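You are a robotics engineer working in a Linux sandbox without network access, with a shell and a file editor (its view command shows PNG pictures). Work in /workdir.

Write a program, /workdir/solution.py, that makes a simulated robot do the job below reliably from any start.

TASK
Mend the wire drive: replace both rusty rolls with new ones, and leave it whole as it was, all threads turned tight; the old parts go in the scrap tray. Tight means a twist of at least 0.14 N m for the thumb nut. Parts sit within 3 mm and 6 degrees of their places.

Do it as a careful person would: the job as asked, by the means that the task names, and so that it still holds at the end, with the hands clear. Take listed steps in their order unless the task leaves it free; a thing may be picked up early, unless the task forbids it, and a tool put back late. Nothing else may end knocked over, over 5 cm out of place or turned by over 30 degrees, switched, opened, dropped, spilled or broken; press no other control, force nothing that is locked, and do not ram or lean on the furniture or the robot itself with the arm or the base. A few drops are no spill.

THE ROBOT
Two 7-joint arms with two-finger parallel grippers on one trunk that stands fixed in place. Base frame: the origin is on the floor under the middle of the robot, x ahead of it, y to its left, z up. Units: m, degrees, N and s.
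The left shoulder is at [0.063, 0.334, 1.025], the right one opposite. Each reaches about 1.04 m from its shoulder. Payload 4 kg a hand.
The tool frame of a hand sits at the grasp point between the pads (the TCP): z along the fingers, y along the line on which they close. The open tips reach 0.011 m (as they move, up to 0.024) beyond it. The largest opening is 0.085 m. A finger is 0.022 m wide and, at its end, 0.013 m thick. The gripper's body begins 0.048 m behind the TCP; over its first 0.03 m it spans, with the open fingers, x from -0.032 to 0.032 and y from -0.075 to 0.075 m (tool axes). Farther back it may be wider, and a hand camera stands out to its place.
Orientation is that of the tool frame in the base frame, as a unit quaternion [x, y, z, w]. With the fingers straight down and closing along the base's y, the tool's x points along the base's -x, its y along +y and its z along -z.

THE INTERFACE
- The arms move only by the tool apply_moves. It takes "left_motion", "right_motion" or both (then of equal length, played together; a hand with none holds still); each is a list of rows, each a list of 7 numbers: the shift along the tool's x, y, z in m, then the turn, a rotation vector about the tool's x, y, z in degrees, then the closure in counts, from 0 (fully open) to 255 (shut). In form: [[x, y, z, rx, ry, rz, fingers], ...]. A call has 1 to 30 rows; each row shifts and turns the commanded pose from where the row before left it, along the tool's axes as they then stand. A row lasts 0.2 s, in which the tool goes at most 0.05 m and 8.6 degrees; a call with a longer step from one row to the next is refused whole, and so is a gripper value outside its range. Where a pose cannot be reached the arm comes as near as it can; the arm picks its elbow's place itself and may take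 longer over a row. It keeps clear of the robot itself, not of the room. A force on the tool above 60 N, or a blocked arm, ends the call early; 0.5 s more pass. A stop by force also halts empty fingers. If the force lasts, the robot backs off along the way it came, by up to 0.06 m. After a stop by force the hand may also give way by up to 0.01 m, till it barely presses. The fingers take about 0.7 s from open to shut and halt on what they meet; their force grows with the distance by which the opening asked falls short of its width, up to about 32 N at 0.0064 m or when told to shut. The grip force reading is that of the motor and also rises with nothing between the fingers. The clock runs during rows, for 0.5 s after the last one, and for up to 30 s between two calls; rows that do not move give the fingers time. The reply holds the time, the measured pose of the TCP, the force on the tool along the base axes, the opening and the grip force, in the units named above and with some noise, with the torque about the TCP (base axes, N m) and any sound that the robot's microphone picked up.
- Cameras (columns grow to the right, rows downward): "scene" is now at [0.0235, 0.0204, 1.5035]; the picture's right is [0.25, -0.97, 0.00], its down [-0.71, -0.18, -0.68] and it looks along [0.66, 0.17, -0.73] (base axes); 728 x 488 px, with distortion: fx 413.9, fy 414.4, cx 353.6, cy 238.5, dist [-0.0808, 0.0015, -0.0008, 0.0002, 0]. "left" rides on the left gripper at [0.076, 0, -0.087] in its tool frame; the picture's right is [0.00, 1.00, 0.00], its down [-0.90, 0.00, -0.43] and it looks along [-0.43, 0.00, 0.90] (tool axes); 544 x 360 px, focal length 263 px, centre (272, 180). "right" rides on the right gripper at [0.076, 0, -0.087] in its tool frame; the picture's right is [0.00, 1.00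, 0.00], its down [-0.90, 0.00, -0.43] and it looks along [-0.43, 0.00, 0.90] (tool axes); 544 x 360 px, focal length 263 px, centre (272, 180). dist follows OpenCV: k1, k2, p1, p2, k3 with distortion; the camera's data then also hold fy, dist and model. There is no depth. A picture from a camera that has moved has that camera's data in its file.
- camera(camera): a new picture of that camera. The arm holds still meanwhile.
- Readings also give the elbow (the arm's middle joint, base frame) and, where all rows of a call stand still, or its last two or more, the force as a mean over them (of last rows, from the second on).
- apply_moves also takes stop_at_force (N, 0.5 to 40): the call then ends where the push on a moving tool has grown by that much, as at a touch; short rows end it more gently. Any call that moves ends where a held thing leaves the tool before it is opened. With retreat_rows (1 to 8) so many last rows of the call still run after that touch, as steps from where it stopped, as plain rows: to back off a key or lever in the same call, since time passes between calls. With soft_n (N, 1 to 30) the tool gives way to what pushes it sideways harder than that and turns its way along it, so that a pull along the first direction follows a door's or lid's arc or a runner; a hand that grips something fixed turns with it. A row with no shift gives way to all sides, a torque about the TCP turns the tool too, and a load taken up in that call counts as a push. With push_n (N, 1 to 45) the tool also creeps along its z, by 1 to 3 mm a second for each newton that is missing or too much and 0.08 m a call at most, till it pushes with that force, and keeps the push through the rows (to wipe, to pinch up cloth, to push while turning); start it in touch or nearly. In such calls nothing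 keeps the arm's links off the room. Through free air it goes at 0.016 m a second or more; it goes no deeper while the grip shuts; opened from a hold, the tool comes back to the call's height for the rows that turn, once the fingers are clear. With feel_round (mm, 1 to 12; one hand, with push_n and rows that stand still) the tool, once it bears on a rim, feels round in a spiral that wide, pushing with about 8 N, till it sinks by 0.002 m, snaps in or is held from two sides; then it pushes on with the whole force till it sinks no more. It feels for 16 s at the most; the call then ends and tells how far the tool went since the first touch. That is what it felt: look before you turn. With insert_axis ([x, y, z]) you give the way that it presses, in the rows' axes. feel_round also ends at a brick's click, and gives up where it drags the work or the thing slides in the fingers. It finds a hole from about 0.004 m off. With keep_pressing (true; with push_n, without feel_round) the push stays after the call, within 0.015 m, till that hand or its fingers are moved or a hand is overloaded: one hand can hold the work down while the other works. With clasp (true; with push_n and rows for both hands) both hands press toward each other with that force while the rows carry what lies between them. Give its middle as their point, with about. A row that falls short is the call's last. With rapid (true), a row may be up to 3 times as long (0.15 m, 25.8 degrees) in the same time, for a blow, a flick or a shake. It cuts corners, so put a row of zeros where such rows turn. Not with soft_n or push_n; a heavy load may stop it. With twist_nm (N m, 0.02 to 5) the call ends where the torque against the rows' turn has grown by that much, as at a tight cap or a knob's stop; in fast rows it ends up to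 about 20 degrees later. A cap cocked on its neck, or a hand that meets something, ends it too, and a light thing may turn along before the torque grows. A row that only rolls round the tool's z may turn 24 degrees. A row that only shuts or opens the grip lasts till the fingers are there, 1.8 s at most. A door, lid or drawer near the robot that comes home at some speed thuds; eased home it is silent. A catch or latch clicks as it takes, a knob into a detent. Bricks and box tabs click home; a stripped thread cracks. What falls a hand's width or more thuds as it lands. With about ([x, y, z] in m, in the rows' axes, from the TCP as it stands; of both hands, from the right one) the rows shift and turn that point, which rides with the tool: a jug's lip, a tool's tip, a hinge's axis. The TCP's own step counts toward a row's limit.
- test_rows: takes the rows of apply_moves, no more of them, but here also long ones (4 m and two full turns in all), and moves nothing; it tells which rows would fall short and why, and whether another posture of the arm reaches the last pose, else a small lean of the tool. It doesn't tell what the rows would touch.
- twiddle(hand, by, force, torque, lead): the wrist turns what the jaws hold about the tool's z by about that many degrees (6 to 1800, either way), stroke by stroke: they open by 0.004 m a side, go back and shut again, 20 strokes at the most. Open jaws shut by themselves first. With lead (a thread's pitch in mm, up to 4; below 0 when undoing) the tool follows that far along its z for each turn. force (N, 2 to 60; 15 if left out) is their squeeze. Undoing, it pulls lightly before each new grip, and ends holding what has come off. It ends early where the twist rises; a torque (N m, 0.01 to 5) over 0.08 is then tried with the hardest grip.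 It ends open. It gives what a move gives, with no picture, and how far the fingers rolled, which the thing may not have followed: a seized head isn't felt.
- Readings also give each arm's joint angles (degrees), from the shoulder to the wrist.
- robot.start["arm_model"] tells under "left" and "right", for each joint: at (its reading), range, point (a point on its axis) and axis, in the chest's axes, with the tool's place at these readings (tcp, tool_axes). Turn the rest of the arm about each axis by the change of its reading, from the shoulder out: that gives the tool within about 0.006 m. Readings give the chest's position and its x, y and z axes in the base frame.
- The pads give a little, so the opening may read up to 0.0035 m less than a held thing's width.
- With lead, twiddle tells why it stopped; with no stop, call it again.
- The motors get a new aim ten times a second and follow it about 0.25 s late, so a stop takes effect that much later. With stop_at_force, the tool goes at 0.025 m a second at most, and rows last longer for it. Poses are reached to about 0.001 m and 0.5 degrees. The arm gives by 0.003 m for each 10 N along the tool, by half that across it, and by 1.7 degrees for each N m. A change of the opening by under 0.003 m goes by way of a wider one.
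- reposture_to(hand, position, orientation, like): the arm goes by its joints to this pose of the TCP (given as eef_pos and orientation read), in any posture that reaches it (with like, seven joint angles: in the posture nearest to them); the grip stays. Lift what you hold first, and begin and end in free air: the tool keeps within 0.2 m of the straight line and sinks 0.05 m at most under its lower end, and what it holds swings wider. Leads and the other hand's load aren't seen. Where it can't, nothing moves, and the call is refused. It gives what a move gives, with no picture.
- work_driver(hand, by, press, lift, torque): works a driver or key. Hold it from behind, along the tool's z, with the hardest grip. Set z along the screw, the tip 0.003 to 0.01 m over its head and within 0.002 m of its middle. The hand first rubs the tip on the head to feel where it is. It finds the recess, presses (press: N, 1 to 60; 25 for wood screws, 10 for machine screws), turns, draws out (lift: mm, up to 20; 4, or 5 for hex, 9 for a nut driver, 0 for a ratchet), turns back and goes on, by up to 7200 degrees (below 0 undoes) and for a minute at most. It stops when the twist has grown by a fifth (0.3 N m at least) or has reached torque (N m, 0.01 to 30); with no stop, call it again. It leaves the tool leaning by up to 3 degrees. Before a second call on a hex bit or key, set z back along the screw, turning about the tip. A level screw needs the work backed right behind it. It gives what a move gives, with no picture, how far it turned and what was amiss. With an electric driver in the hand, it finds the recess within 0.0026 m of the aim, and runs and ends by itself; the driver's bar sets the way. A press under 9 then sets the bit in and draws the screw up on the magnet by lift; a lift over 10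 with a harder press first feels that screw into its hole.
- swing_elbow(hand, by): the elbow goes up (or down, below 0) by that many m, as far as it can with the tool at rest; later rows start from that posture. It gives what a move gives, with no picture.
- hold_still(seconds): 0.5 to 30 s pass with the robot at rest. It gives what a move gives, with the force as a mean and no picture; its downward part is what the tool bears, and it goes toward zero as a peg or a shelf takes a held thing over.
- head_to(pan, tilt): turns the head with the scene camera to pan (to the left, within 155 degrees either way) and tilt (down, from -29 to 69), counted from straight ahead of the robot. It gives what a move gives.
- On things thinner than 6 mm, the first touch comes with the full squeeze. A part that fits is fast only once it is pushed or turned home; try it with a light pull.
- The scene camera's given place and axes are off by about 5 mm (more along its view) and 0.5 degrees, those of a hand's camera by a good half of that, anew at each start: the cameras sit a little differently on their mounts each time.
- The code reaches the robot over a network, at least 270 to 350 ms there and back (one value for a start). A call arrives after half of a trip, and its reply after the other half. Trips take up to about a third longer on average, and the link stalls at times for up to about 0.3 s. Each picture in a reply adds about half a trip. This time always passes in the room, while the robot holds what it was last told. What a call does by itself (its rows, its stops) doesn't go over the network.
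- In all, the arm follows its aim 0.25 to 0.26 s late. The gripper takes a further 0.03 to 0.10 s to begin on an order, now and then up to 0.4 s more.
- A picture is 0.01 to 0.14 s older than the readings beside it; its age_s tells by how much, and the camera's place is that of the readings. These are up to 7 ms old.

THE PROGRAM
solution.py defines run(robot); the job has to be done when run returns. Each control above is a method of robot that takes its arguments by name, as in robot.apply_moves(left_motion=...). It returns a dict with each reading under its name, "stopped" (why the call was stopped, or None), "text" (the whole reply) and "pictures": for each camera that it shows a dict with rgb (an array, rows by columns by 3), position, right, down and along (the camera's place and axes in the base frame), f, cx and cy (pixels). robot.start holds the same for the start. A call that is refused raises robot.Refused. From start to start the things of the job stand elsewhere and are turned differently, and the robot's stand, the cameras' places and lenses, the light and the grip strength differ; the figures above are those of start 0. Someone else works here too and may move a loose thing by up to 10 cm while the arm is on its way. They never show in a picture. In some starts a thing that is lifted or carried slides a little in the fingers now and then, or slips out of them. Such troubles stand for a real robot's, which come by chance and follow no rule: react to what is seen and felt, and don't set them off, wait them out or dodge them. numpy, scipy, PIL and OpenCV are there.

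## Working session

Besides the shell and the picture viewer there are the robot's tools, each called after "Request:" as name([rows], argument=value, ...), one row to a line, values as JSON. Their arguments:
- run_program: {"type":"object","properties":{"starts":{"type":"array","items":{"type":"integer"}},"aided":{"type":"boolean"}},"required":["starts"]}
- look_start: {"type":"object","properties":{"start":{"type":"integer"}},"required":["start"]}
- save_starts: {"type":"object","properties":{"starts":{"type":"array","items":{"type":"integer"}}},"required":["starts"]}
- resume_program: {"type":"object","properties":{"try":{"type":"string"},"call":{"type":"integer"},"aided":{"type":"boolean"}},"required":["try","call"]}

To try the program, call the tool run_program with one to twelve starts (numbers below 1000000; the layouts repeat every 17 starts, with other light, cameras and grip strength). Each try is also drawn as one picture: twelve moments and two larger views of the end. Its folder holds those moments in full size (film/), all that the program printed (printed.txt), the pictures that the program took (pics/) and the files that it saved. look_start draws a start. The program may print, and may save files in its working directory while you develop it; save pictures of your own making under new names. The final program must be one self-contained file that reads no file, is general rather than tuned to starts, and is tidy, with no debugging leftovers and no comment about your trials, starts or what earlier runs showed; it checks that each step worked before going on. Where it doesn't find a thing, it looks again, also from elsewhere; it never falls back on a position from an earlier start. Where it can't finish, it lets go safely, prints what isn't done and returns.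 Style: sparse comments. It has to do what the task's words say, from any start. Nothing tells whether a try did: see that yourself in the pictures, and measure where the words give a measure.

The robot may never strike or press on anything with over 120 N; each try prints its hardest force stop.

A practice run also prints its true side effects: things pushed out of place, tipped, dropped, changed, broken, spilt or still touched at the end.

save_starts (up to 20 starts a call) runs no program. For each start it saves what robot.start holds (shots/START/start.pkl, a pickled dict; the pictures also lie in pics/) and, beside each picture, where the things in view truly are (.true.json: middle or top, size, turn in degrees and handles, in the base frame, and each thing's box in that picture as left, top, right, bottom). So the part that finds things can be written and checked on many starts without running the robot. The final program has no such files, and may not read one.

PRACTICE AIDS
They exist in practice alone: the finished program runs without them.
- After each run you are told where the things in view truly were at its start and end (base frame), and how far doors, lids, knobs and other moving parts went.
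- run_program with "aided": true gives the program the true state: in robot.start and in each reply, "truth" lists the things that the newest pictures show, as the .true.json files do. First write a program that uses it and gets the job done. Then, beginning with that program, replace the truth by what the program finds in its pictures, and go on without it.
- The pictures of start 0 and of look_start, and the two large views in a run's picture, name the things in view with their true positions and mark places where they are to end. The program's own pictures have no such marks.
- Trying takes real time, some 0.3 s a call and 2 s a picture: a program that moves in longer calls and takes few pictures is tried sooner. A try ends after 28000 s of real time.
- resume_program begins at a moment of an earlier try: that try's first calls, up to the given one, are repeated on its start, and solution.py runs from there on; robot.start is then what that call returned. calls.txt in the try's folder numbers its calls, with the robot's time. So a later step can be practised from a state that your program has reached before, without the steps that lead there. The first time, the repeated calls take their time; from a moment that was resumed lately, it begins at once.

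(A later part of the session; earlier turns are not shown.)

```bash
cd /workdir && sed -n 301,545p parts/p5_work.py
```

```text
                        wrong.append(guess.p)
                        found = self.confirm(thing, guess, view, lenient)
                        if found:
                            return found
            except Again:
                continue
        raise Failure(f'a {thing.kind.name} is nowhere to be seen')

    # Taking and setting down

    def clash(self, arm, heights, pads, body):
        """A cost function for tool poses: how far the pads and the rest of the hand come into things, or near them."""
        tight, wide, far = grow(heights, 3), grow(heights, 7), grow(heights, 13)
        backdrop, solid = self.backdrop(), grow(self.bench.drive, 3)

        def cost(pose, budget):
            near, rest = place(pose, pads), place(pose, body)
            if max(self.depths(solid, near).max(), self.depths(solid, rest).max()) > 0:
                return math.inf
            total = 0
            for grid, points, margin, weight in ((tight, near, 0, 12), (wide, near, 0, 1.5), (far, near, 0, 0.5),
                                                 (wide, rest, 0.003, 12), (far, rest, 0.003, 1), (backdrop, rest, 0, 8)):
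                depth = np.clip(self.depths(grid, points) + margin, 0, 0.004) / 0.004
                total += weight * math.sqrt(depth.sum() / 20)
            return total if total > budget else total + self.awkwardness(arm, pose)

        return cost

    def surroundings(self, thing, views):
        """The heights of all that stands around a thing."""
        ground = np.nan_to_num(self.bench.ground(views, [other.points() for other in self.things if other.pose]))
        ground[(self.bench.xy[..., 0] < FRONT) & (ground > 0.04)] = 0
        propped = thing.stud is None and thing.pose.p[2] > self.bench.z + thing.kind.half + 0.002
        board = propped and self.bench.find(BOARD, 'white', views, rear=0.14)
        for peg in PEGS if board else []:
            self.bench.paint(ground, place(board, peg), 0.021)
        return self.heights(ground, thing)

    def grasps(self, thing):
        """Tool poses at which a thing may be taken, with their costs."""
        kind, axis, width = thing.kind, thing.pose.R[:, 2], thing.span()
        middle = thing.pose.p + axis * (0.003 if kind is NUT else 0)
        deepest = 0.008 if kind is NUT or tilt_of(thing.pose) > 10 else kind.half - 0.0007
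        lines = [unit(np.cross(EZ, thing.pose.R[:, 0] if kind is BAR else axis)) * s for s in (1, -1)]
        if kind is BAR:
            axis = np.cross(thing.pose.R[:, 0], lines[0])
            deepest = 0.002 if width < 0.014 else deepest
        else:
            compass = [self.bench.pose.R @ turn(EZ, a) @ EX for a in range(0, 360, 15)]
            lines = [unit(d - axis * (axis @ d)) for d in compass if abs(axis @ d) < 0.18] + [d for d in lines if norm(d) > 0.5]
        options = []
        for y in lines:
            plumb = unit(y * y[2] - EZ)
            square = math.degrees(math.atan2(np.cross(plumb, -axis) @ y, plumb @ -axis))
            for lean in {0, 10, 20, 30, 45, -10, -20, -30, -45, round(float(np.clip(square, -45, 45)))}:
                z = turn(y, lean) @ plumb
                R = np.c_[np.cross(y, z), y, z]
                askew = angle(z, -axis)
                cost = 0.0015 * lean ** 2 + 20 * abs(y[2]) + sum(4 * (norm(rotvec(R.T @ old)) < 0.4) for old in thing.failed)
                if kind is not RUSTY:
                    cost += 3 * (askew > 3) + 0.2 * max(0, askew - 25)
                aside = -np.sign(R[2, 0]) * min(0.006, abs(lean) / 6000)
                points = [(0, middle - R[:, 0] * aside)]
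                if kind is BAR:
                    points += [(3 + abs(x) * 100, place(thing.pose, [x, 0, 0])) for x in (-0.036, -0.02, 0.02, 0.036)]
                else:
                    points += [(4, middle + R[:, 0] * x) for x in (-0.005, 0.005)]
                options += [(cost + extra + 500 * (deepest - depth), Pose(point - z * (finger_tip(width) - depth), R))
                            for depth in np.arange(deepest, 0, -0.001) for extra, point in points]
        return options

    def plan_grasp(self, arm, thing, views):
        """The best grasp; a thing that lies too cramped for any is first drawn out."""
        heights, options = self.surroundings(thing, views), self.grasps(thing)
        clash = self.clash(arm, heights, *gripper_points(thing.span() + 0.011, thing.span()))
        grasp = cheapest(options, clash)
        if grasp and (thing.stud is not None or thing.dragged > 2
                      or clash(grasp, -1) < (14 if thing.kind is BAR or thing.failed else 30)):
            return grasp
        easy = [pose for _, pose in sorted(options, key=lambda o: o[0])[:40]]
        self.drag(arm, thing, heights, lambda way: min(clash(Pose(pose.p + way, pose.R), -1) for pose in easy))
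        raise Again(f'there was no room to take the {thing.kind.name}')

    def drag(self, arm, thing, heights, cramped):
        """Draws a thing along under the shut fingertips, the way that leaves it least cramped."""
        bench, points = self.bench, thing.points()
        floor = points[:, 2].min() - bench.z
        fixed = np.where(self.heights(np.zeros_like(heights), thing) == self.heights(np.zeros_like(heights), *self.things), 1, 0.2)
        blocked = (abs(heights - floor) > 0.005) * fixed + (bench.xy[..., 0] < FRONT)
        outward = unit((thing.pose.p - bench.point(0.02, 0)) * [1, 1, 0])
        ways = [turn(EZ, a) @ EX * length for a in range(0, 360, 20) for length in (0.025, 0.045)]
        way = min(ways, key=lambda way: 100 * sum(bench.read(blocked, points + way * t).mean() for t in (0.3, 0.6, 1))
                  + min(cramped(way), 40) + 200 * (norm(way) - way @ outward))
        top = thing.pose.p.copy()
        top[2] = points[np.linalg.norm((points - top)[:, :2], axis=1) < 0.021, 2].max()
        turns = [(0.002 * lean ** 2, downward(a, lean)) for a in range(0, 360, 15) for lean in (0, 12, -12, 24, -24)]
        spots = [(80 * by, top + unit(bench.beside(top)) * by) for by in (0, 0.006, 0.01, 0.014)]
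        options = [(cost + extra, Pose(spot - R[:, 2] * finger_tip(0) + EZ * 0.011 * abs(R[2, 0]), R))
                   for cost, R in turns for extra, spot in spots]
        press = cheapest(options, self.clash(arm, heights, *gripper_points(0)))
        thing.dragged += 1
        if press:
            self.travel(arm, raised(press, 0.03), 0)
            arm.settle(raised(press, 0.015), 0.001)
            arm.shift(EZ * -0.03, stop_at_force=3)
            if arm.pose.p[2] < press.p[2] + 0.005:
                arm.send([STILL] * 3 + [[*way @ arm.pose.R / 15, 0, 0, 0]] * 15, push_n=7)
                thing.pose = Pose(thing.pose.p + way, thing.pose.R)
            arm.shift(EZ * 0.04)

    def hold(self, arm, thing):
        """Notes that the shut fingers hold the thing."""
        on_edge = thing.kind is BAR and 0.0045 < arm.width < 0.011
        if not (on_edge or -0.005 < arm.width - 2 * thing.kind.radius < 0.003):
            raise Again(f'the fingers did not close on the {thing.kind.name}')
        grip = relative(arm.pose, thing.pose)
        axis = unit(grip.R[:, 2] * (EY if on_edge else EX + EZ))
        thing.grip, thing.width = Pose(grip.p * [1, 0, 1], swing(grip.R[:, 2], axis) @ grip.R), arm.width
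        arm.held = thing

    def recheck(self, arm, thing, views):
        """A last look from just above a thing. Where that misled before, the other views are believed."""
        view = self.snap(arm)
        found = examine(thing.kind, thing.pose, [view])
        if found.score > 0.4 and norm(np.cross(found.pose.p - thing.pose.p, unit(thing.pose.p - view.pose().p))) < 0.004:
            thing.pose = self.settled(thing, examine(thing.kind, thing.pose, views + [view]).pose, views + [view])
        elif thing.missed is None or norm(thing.missed - thing.pose.p) > 0.004:
            thing.missed = thing.pose.p
            raise Again(f'the {thing.kind.name} does not show where it was')

    def grab(self, thing, found=None):
        """Takes a thing up from wherever it lies; returns the arm that holds it."""
        arm, views = found or self.locate(thing)
        kind, before = thing.kind, thing.pose
        grasp = self.plan_grasp(arm, thing, views)
        self.travel(arm, raised(grasp, 0.05), thing.span() + 0.011)
        self.recheck(arm, thing, views)
        spin = swing(before.R[:, 0] * [1, 1, 0], thing.pose.R[:, 0] * [1, 1, 0]) if kind is BAR else np.eye(3)
        grasp = Pose(grasp.p + thing.pose.p - before.p, (spin if np.trace(spin) > 2.9 else np.eye(3)) @ grasp.R)
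        thing.failed.append(grasp.R)
        arm.move(raised(grasp, 0.022), stop_at_force=5)
        arm.settle(raised(grasp, 0.022), 0.0006)
        arm.shift(EZ * (grasp.p[2] - arm.pose.p[2]), stop_at_force=4)
        if arm.pose.p[2] - grasp.p[2] > 0.004:
            raise Again(f'the fingers met something beside the {kind.name}')
        arm.fingers(0)
        self.hold(arm, thing)
        self.lift(arm, thing)
        thing.failed, thing.missed, thing.dragged = [], None, 0
        return arm

    def lift(self, arm, thing):
        z, beside = thing.pose.p[2] - self.bench.z, self.bench.beside(thing.pose.p)
        reach = 0.05 if thing.kind is BAR else thing.kind.radius
        if z < PLATE - 0.01 and norm(beside) < reach + 0.016:
            way = [EZ * 0.008, unit(beside) * 0.018, EZ * 0.025]
        else:
            way = [EZ * (max(0.008, STUD_TIP + 0.006 + thing.kind.half - z) if z > PLATE else 0.03)]
        for by in way:
            if arm.shift(by, stop_at_force=7):
                arm.send([STILL])
                arm.shift(EZ * -0.05, stop_at_force=3)
                arm.fingers(thing.width + 0.008)
                raise Again(f'the {thing.kind.name} is caught on something')
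        thing.stud = None
        self.snap(arm)

    def plan_release(self, arm, spots, heights):
        """The tool pose that sets the held thing down on one of the spots; spots are (cost, point)."""
        thing = arm.held
        pads, body = gripper_points(thing.width + 0.009, thing.width)
        pads = np.vstack([pads, thing.points(thing.grip)])
        axis = thing.grip.R[:, 2]
        level = round(float(np.clip(math.degrees(math.atan2(axis[0], -axis[2])), -45, 45)))
        yaw = math.degrees(rotvec(self.bench.pose.R)[2])
        # A bar held on its edge is let go leaning, and tipped over as the hand leaves.
        cants = (33, -33) if abs(axis[1]) > 0.7 else (0,)
        options = []
        for lean in {0} if any(cants) else {0, 10, 20, 30, 40, -10, -20, -30, -40, level}:
            for R in (downward(yaw + a, lean) @ turn(EX, cant) for a in range(0, 360, 15) for cant in cants):
                tilt = angle(R @ axis, EZ)
                cost = 0.001 * lean ** 2 + (0.25 * tilt if thing.kind is NUT else 0.1 * min(tilt, 180 - tilt))
                offset = R @ thing.grip.p * [1, 1, 0] + EZ * ((pads @ R[2]).min() - 0.0005)
                options += [(cost + extra, Pose(point - offset, R)) for extra, point in spots]
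        clash = self.clash(arm, heights, pads, body)
        roomy = grow(heights, 25)

        def extra(pose, budget):
            crowded = 0 if thing.kind is RUSTY else 4 * np.mean(self.depths(roomy, thing.points(compose(pose, thing.grip))) > 0)
            return crowded + clash(pose, budget - crowded)

        goal = cheapest(options, extra)
        if goal is None:
            raise Failure(f'no place to set the {thing.kind.name} down')
        return goal

    def release(self, arm, goal):
        """Lowers the held thing till it touches, lets go and draws back; returns a view of it."""
        thing = arm.held
        arm.move(raised(goal, 0.012), stop_at_force=4)
        arm.shift(EZ * (goal.p[2] - 0.006 - arm.pose.p[2]), stop_at_force=3)
        thing.pose = compose(arm.pose, thing.grip)
        arm.fingers(thing.width + 0.009)
        if abs(goal.R[2, 1]) > 0.3:
            arm.shift(unit(goal.R[:, 2] * [-1, -1, 0]) * 0.022 + EZ * 0.004, stop_at_force=5)
        arm.shift(EZ * 0.05)
        return self.snap(arm)

    def room(self):
        """For each cell, how far the bare table goes on around it."""
        free = self.heights(np.nan_to_num(self.ground, nan=1)) == 0
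        return cv2.distanceTransform(free.astype(np.uint8), cv2.DIST_L2, 5) * Bench.CELL

    def free_spots(self, arm):
        bench = self.bench
        cost = 150 * np.maximum(0, 0.05 - self.room())
        cost += 25 * abs(bench.xy[..., 0] + 0.12) + 9 * abs(bench.xy[..., 1] - local(bench.pose, arm.pose.p)[1])
        for thing in self.things:
            if thing.pose and thing is not arm.held:
                cost += 40 * np.maximum(0, 0.09 - np.linalg.norm((bench.points(0) - thing.pose.p)[..., :2], axis=2))
        for user in {arm, self.main}:
            cost += 60 * np.maximum(0, np.linalg.norm((bench.points(0) - user.shoulder)[..., :2], axis=2) - 0.68)
        spots = []
        for _ in range(6):
            at = np.unravel_index(cost.argmin(), cost.shape)
            spots.append((cost[at], bench.point(*bench.xy[at])))
            cost[np.linalg.norm(bench.xy - bench.xy[at], axis=2) < 0.02] = math.inf
        return spots

    def set_aside(self, arm):
        """Sets the held thing down on a free patch of the table."""
        thing = arm.held
        for _ in range(3):
            goal = self.plan_release(arm, self.free_spots(arm), self.heights(np.nan_to_num(self.ground, nan=0.05)))
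            spot, before = place(goal, thing.grip.p), self.room()
            self.travel(arm, raised(goal, 0.05))
            self.snap(arm)
            if self.bench.read(self.room(), spot) > min(0.035, self.bench.read(before, spot) - 0.008):
                break
        view = self.release(arm, goal)
        found = examine(thing.kind, thing.pose, [view])
        if found.score > 0.45:
            thing.pose = self.settled(thing, found.pose, [view])
        else:
            self.locate(thing)
```

```bash
cd /workdir && cat parts/p6_job.py
```

```text
PITCH = 0.001
STROKE = 300
TIGHT = 0.19


class Job(Workshop):
    def __init__(self, robot):
        super().__init__(robot)
        self.nuts = [Thing(NUT, stud=y) for y in STUDS]
        self.bar = Thing(BAR, stud=0)
        self.rusty = [Thing(RUSTY, stud=y) for y in STUDS]
        self.new = [Thing(NEW) for _ in STUDS]
        self.things = [*self.nuts, self.bar, *self.rusty, *self.new]
        self.scrapped = []

    def steps(self):
        sides = list(zip(('left', 'right'), STUDS, self.nuts, self.rusty, self.new))
        return ([('find the drive', self.find_bench), ('measure the drive', self.measure), ('look over the bench', self.survey)]
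                + [(f'take the {side} thumb nut off', self.take_off_nut, nut, y) for side, y, nut, _, _ in sides]
                + [('take the keeper bar off', self.take_off_bar)]
                + [(f'put the {side} rusty roll in the scrap tray', self.scrap, roll) for side, _, _, roll, _ in sides]
                + [(f'fit the {side} new roll', self.mount, roll, y) for side, y, _, _, roll in sides]
                + [('put the keeper bar back', self.mount, self.bar, 0)]
                + [(f'screw the {side} thumb nut on tight', self.screw_on, nut, y) for side, y, nut, _, _ in sides]
                + [('check the work', self.inspect)])

    def attempt(self, step, *arguments):
        for _ in range(12):
            try:
                return step(*arguments)
            except Again as trouble:
                print(f'Trying again: {trouble}.')
                reason = trouble
                self.free_hands()
        raise Failure(reason)

    def free_hands(self):
        for arm in self.arms:
            try:
                if arm.held:
                    self.set_aside(arm)
            except Again as trouble:
                print(f'While setting it down, {trouble}.')
            if arm.held:
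                arm.shift(EZ * -0.2, stop_at_force=3)
                arm.held.pose = compose(arm.pose, arm.held.grip)
            if arm.closure == 255:
                arm.fingers(arm.width + 0.009)
            if self.bench and arm.pose.p[2] < self.bench.z + 0.13:
                arm.shift(EZ * min(0.05, self.bench.z + 0.135 - arm.pose.p[2]), stop_at_force=8)

    # Getting to know the place

    def find_bench(self):
        cameras = {arm.side: arm for arm in self.arms}
        pan, tilt = self.readings['head pan, tilt']
        for by in [None] * (self.bench is None) + [0, -30, 30, -60, 60]:
            pictures = self.robot.start['pictures']
            if by is not None:
                self.arms[0].call('head_to', pan=float(np.clip(pan + by, -150, 150)), tilt=tilt)
                pictures = self.arms[0].call('camera', camera='scene')['pictures']
            for name, picture in sorted(pictures.items(), reverse=True):
                arm = cameras.get(name)
                view = View(picture, arm.camera, arm.pose, arm.width) if arm else View(picture, Camera(name))
                pose = find_drive(view, 0.48 if arm else 0.4)
                if pose:
                    return self.adopt(pose)
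            if by == 0:
                for arm in self.arms:
                    inward = unit((arm.shoulder - arm.pose.p) * [1, 1, 0])
                    arm.shift(inward * max(0, arm.distance(arm.pose.p) - 0.36), stop_at_force=10)
        raise Failure('the wire drive is nowhere to be seen')

    def adopt(self, pose):
        self.bench = Bench(pose)
        self.ground = np.full(self.bench.drive.shape, np.nan, np.float32)
        self.main = self.main or min(self.arms, key=lambda arm: max(arm.distance(self.bench.point(0, y)) for y in STUDS))
        for thing in self.things:
            if thing.stud is not None:
                thing.pose = compose(pose, seat(thing.kind, thing.stud))

    def measure(self):
        """Views from all round give both the drive's exact place and the camera's on the hand."""
        arm = self.use(self.main)
        views = []
        for _ in range(3):
            views.append(self.look(arm, self.bench.point(-0.01, 0, 0.06), 0.3, views))
            pose = find_drive(views[-1], 0.35)
            if pose and norm(pose.p - self.bench.pose.p) < 0.06:
                break
        else:
            self.find_bench()
            raise Again('the drive is not where it seemed to be')
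        self.adopt(pose)
        yaw = math.degrees(rotvec(pose.R)[2])
        for a in (270, 225, 135, 90):
            views.append(self.look(arm, self.bench.point(0.012, 0, 0.07), 0.2, views[-1:], yaw + a))
        found = fit(WORN_DRIVE, pose, views, [0.01, 0.01, 0.01, 1e-4, 1e-4, 0.05], (10, 8, 6, 4, 3, 2, 2), calibrate=True)
        if found.score < 0.45:
            arm.camera.mount[:] = 0
            raise Again('the views of the drive do not agree')
        arm.calibrated = True
        self.adopt(found.pose)
        for view in views[::-1]:
            self.note_ground(view)

    def survey(self):
        points = self.sweep()
        for point in points[2::-1] + points[3:]:
            view = self.look(self.main, point, 0.33)
            self.tray = self.bench.find(TRAY, 'red', [view]) or self.tray
            for roll in self.new:
                if roll.pose is None:
                    roll.pose = next((g for g in self.guesses(roll, view, False) if examine(NEW, g, [view]).score > 0.55), None)
            if point is points[0] and self.tray and all(roll.pose for roll in self.new):
                break
        for roll in self.new:
            if roll.pose is None:
                self.locate(roll)

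    # Taking apart

    def over_stud(self, y, height, wrist):
        """The upright tool pose on a stud's axis with the wrist at this angle."""
        pose = Pose(self.bench.point(0, y, height), downward(180))
        for _ in range(2):
            pose = Pose(pose.p, pose.R @ turn(EZ, wrist - self.main.solve(pose)[0][6]))
        return pose

    def regrip(self, arm, pose, back):
        """Lets go of the nut, rolls the hand back to a pose and takes hold again."""
        arm.held = None
        arm.set_fingers(0.037)
        if back:
            arm.send([STILL] + arm.roll(back))
        arm.send(arm.nudge(pose, 0.8))
        arm.fingers(0)
        if abs(arm.width - 0.025) > 0.004:
            raise Again('the fingers did not close on the thumb nut')

    def holds_on(self, arm):
        """Whether the nut in the fingers resists a light pull."""
        start = arm.pose.p[2]
        for _ in range(6):
            arm.send([[0, 0, -0.0027, 0, 0, 0]] + [STILL] * 3)
            if arm.pose.p[2] - start > 0.004:
                return False
            if arm.reading('force')[2] < -4:
                break
        return True

    def unscrew(self, nut, y):
        arm = self.use(self.main)
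        height = nut.pose.p[2] - self.bench.z
        grasp = self.over_stud(y, height + finger_tip(0.025) - 0.005, STROKE / 2)
        self.travel(arm, raised(grasp, 0.025), 0.037)
        arm.settle(raised(grasp, 0.022), 0.0006)
        arm.shift(EZ * (grasp.p[2] - arm.pose.p[2]), stop_at_force=5)
        lead = PITCH * STROKE / 360
        for stroke in range(14):
            rise = min(stroke * lead, NUT.seat + 0.006 - height)
            self.regrip(arm, raised(grasp, rise), STROKE if stroke else 0)
            below = arm.pose.p[2] - self.bench.z - height - rise
            arm.send(arm.roll(-STROKE, -lead))
            if not self.holds_on(arm):
                nut.pose, nut.stud = Pose(arm.pose.p - EZ * below, np.eye(3)), None
                self.hold(arm, nut)
                return self.lift(arm, nut)
        raise Again('the thumb nut does not come off')

    def on_stud(self, nut):
        """The y of the stud on which a nut stands, if any."""
        x, y, z = local(self.bench.pose, nut.pose.p)
        return next((s for s in STUDS if math.hypot(x, y - s) < 0.003 and z > NUT.seat - 0.003 and tilt_of(nut.pose) < 8), None)

    def grab(self, thing, found=None):
        if thing.kind is NUT:
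            found = self.locate(thing)
            if self.on_stud(thing) is not None:
                self.unscrew(thing, self.on_stud(thing))
                return self.main
        return super().grab(thing, found)

    def take_off_nut(self, nut, y):
        if nut.stud is None:
            self.grab(nut)
        else:
            nut.stud = None
            self.unscrew(nut, y)
        self.set_aside(self.active)

    def take_off_bar(self):
        self.set_aside(self.grab(self.bar))

    def check_tray(self, arm):
        """Finds the tray anew; returns the poses of the rusty rolls in it."""
        looks = [(point, 0.33) for point in self.sweep()]
        if self.tray:
            looks = [(self.tray.p, 0.23), (self.tray.p, 0.33)] + looks
        for point, distance in looks:
            view = self.look(arm, point, distance)
            tray = self.bench.find(TRAY, 'red', [view])
            if tray and (distance > 0.3 or norm(tray.p - point) > 0.04):
                view = self.look(arm, tray.p, 0.23)
                tray = self.bench.find(TRAY, 'red', [view])
            if tray:
                self.tray = tray
                return self.rolls_in_tray(view)
        raise Failure('the scrap tray is nowhere to be seen')

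    def rolls_in_tray(self, view):
        guesses = self.bench.candidates(RUSTY, view) + [roll.pose for roll in self.rusty]
        poses = []
        for found in sorted((examine(RUSTY, g, [view]) for g in guesses if self.in_tray(g.p)), key=lambda f: -f.score):
            if found.score > 0.35 and self.in_tray(found.pose.p) and all(norm(found.pose.p - p.p) > 0.012 for p in poses):
                poses.append(found.pose)
        for roll, pose in zip(self.scrapped, poses):
            roll.pose = pose
        return poses

    def scrap(self, roll):
        if roll.stud is None and len(self.check_tray(self.use(self.main))) > len(self.scrapped):
            return self.scrapped.append(roll)
        arm = self.grab(roll)
        if arm is not self.main:
            self.set_aside(arm)
            arm = self.grab(roll)
        for _ in range(4):
            spots = [(50 * (abs(x) + abs(y)), place(self.tray, [x, y, 0.004])) for x in (-0.032, -0.025, 0.025, 0.032) for y in (0, -0.02, 0.02)]
            goal = self.plan_release(arm, spots, self.heights(np.zeros_like(self.ground)))
            self.travel(arm, raised(goal, 0.05))
            found = fit(TRAY, self.tray, [self.snap(arm)], [0.01, 0.01, 1e-4, 1e-4, 1e-4, 0.1])
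            if found.score > 0.4 and norm(found.pose.p - self.tray.p) < 0.003:
                break
            self.check_tray(arm)
        else:
            raise Again('the scrap tray is not where it was')
        view = self.release(arm, goal)
        if len(self.rolls_in_tray(view)) <= len(self.scrapped) and len(self.check_tray(arm)) <= len(self.scrapped):
            raise Again('the rusty roll is not in the tray')
        self.scrapped.append(roll)

    # Putting together

    def well_held(self, thing):
        (x, _, z), askew = thing.grip.p, angle(thing.grip.R[:, 2], -EZ)
        overlap = finger_tip(thing.width) - z + thing.kind.half
        return thing.sure and askew < 4 and abs(x) < (0.004 if thing.kind is NUT else 0.007) and 0.004 < overlap < 2 * thing.kind.half + 0.002

    def fetch(self, thing):
        """Gets a thing square into the main hand, if need be by setting it down and taking it anew."""
        for _ in range(6):
            arm = self.grab(thing)
            if arm is self.main and self.well_held(thing):
                return arm
            self.set_aside(arm)
        raise Failure(f'the {thing.kind.name} cannot be taken squarely')

    def present(self, arm, y, R):
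        """Holds the thing level just over the studs; returns the tool's height with the thing in its seat."""
        thing = arm.held

        def seated():
            axis = R @ thing.grip.R[:, 2]
            level = swing(axis, EZ) @ R if angle(axis, EZ) > 1.5 else R
            return Pose(self.bench.point(0, y, thing.kind.seat) - level @ thing.grip.p, level)

        clear = STUD_TIP + thing.kind.half - thing.kind.seat
        self.travel(arm, raised(seated(), clear + 0.016))
        grip = thing.grip
        self.snap(arm)
        if not thing.sure or norm(thing.grip.p - grip.p) < 0.002:
            thing.grip, thing.sure = grip, True
        if not self.well_held(thing):
            raise Again(f'the {thing.kind.name} has slid in the fingers')
        arm.move(raised(seated(), clear + 0.004), stop_at_force=4)
        arm.settle(raised(seated(), clear + 0.004))
        return seated().p[2]

    def mount(self, thing, y):
        """Slides a roll or the bar down the studs."""
        arm, kind = self.fetch(thing), thing.kind
        yaw = math.degrees(rotvec(self.bench.pose.R)[2])
        turned_round = lambda R: kind is BAR and R @ thing.grip.R[:, 0] @ self.bench.pose.R[:, 1] < 0
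        options = [(3 * turned_round(R), Pose(self.bench.point(0, y, 0.13), R)) for R in (downward(yaw + 90), downward(yaw - 90))]
        R = cheapest(options, lambda pose, _: self.awkwardness(arm, pose)).R
        for _ in range(3):
            home = self.present(arm, y, R)
            arm.shift(EZ * (home - 0.005 - arm.pose.p[2]), stop_at_force=5)
            if arm.pose.p[2] > home + 0.002:
                arm.send([STILL] * 3, push_n=8, feel_round=2.5)
            if arm.pose.p[2] < home + 0.002:
                break
            arm.shift(EZ * 0.025, stop_at_force=7)
        else:
            raise Again(f'the {kind.name} does not go on')
        arm.fingers(thing.width + 0.009)
        thing.pose = compose(self.bench.pose, seat(kind, y))
        arm.shift(EZ * 0.05, stop_at_force=7)
        if not self.is_seated(thing, y, [self.snap(arm)]):
            raise Again(f'the {kind.name} does not sit in its place')
        thing.stud = y

    def is_seated(self, thing, y, views):
        home = compose(self.bench.pose, seat(thing.kind, y))
        shape, spread = thing.kind.shape, [0.001, 0.001, 0.004, 0.1, 0.1, 0.05]
        if thing.kind is NUT:
            shape, spread = shape[:1], [3e-4, 3e-4, 0.004, 1e-4, 1e-4, 1e-4]
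        for _ in range(4):
            found = fit(shape, home, views, spread)
            if found.score > 0.4 and norm(found.pose.p - home.p) < 0.0024 and tilt_of(found.pose) < 5:
                return True
            views = views + [self.look(self.main, home.p, 0.18, views)]
        return False

    def screw_on(self, nut, y):
        arm = self.fetch(nut)
        R = self.over_stud(y, 0.12, -STROKE / 2).R
        for tries in range(4):
            home = self.present(arm, y, R)
            arm.shift(EZ * (home - arm.pose.p[2]), stop_at_force=4)
            if tries:
                arm.send([STILL] * 3, push_n=6, feel_round=2)
            arm.send(arm.roll(240, pace=8), push_n=5, twist_nm=0.12, about=[float(nut.grip.p[0]), 0, 0])
            if self.holds_on(arm):
                break
            arm.shift(EZ * 0.015, stop_at_force=7)
        else:
            raise Again('the thumb nut does not take the thread')
        lead, height = PITCH * STROKE / 360, NUT.seat + finger_tip(0.025) - 0.005
        nut.pose = compose(self.bench.pose, raised(seat(NUT, y), 0.005))
        start = self.over_stud(y, height, -STROKE / 2)
        for stroke in range(14):
            turned = (math.degrees(rotvec(start.R.T @ arm.pose.R)[2]) + 20) % 360 - 20
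            self.regrip(arm, raised(start, max(0, 0.0055 - stroke * lead)), -turned or -1)
            if arm.send(arm.roll(STROKE, lead, 22.5 if stroke < 5 else 10), twist_nm=0.1) and self.tighten(arm):
                break
        else:
            raise Again('the thumb nut does not get tight')
        arm.fingers(0.037)
        arm.shift(EZ * 0.035, stop_at_force=7)
        if not self.is_seated(nut, y, [self.snap(arm)]):
            raise Again('the thumb nut is not all the way down')
        nut.pose, nut.stud = compose(self.bench.pose, seat(NUT, y)), y

    def tighten(self, arm):
        """Turns on in small steps till the twist says tight; False where the nut runs free or the wrist at its end."""
        twists = []
        while len(twists) < 20 and arm.wrist < 168:
            arm.send(arm.roll(3))
            twists.append(arm.twist(2))
            if twists[-1] > TIGHT and arm.twist(3) > TIGHT - 0.01:
                return True
            if len(twists) > 2 and twists[-1] < 0.05:
                return False
        # A weak grip slides round the nut below that mark; the twist that it keeps up then has to do.
        return len(twists) == 20 and np.mean(sorted(twists)[-10:]) > TIGHT - 0.03

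    def inspect(self):
        arm = self.use(self.main)
        count = len(self.check_tray(arm))
        if count < 2:
            count = max(count, len(self.rolls_in_tray(self.look(arm, self.tray.p, 0.2, [self.snap(arm)]))))
        self.scrapped = self.scrapped[:count]
        for roll in self.rusty:
            if roll not in self.scrapped:
                self.scrap(roll)
        views = [self.look(arm, self.bench.point(0, 0, 0.08), 0.22)]
        for nut in self.nuts:
            if not self.is_seated(nut, nut.stud, views):
                raise Failure('a thumb nut is not in its place')

    def withdraw(self):
        self.free_hands()
        if self.active:
            self.look(self.active, self.bench.point(-0.12, 0), 0.36)


def run(robot):
    job = Job(robot)
    steps = job.steps()
    try:
        while steps:
            job.attempt(*steps[0][1:])
            print(f'Done: {steps.pop(0)[0]}.')
    except Exception as trouble:
        print(f'Stopped: {trouble}. Not done: {"; ".join(step[0] for step in steps)}.')
    try:
        job.withdraw()
    except Exception as trouble:
        print(f'The hand could not be drawn back: {trouble}.')
```

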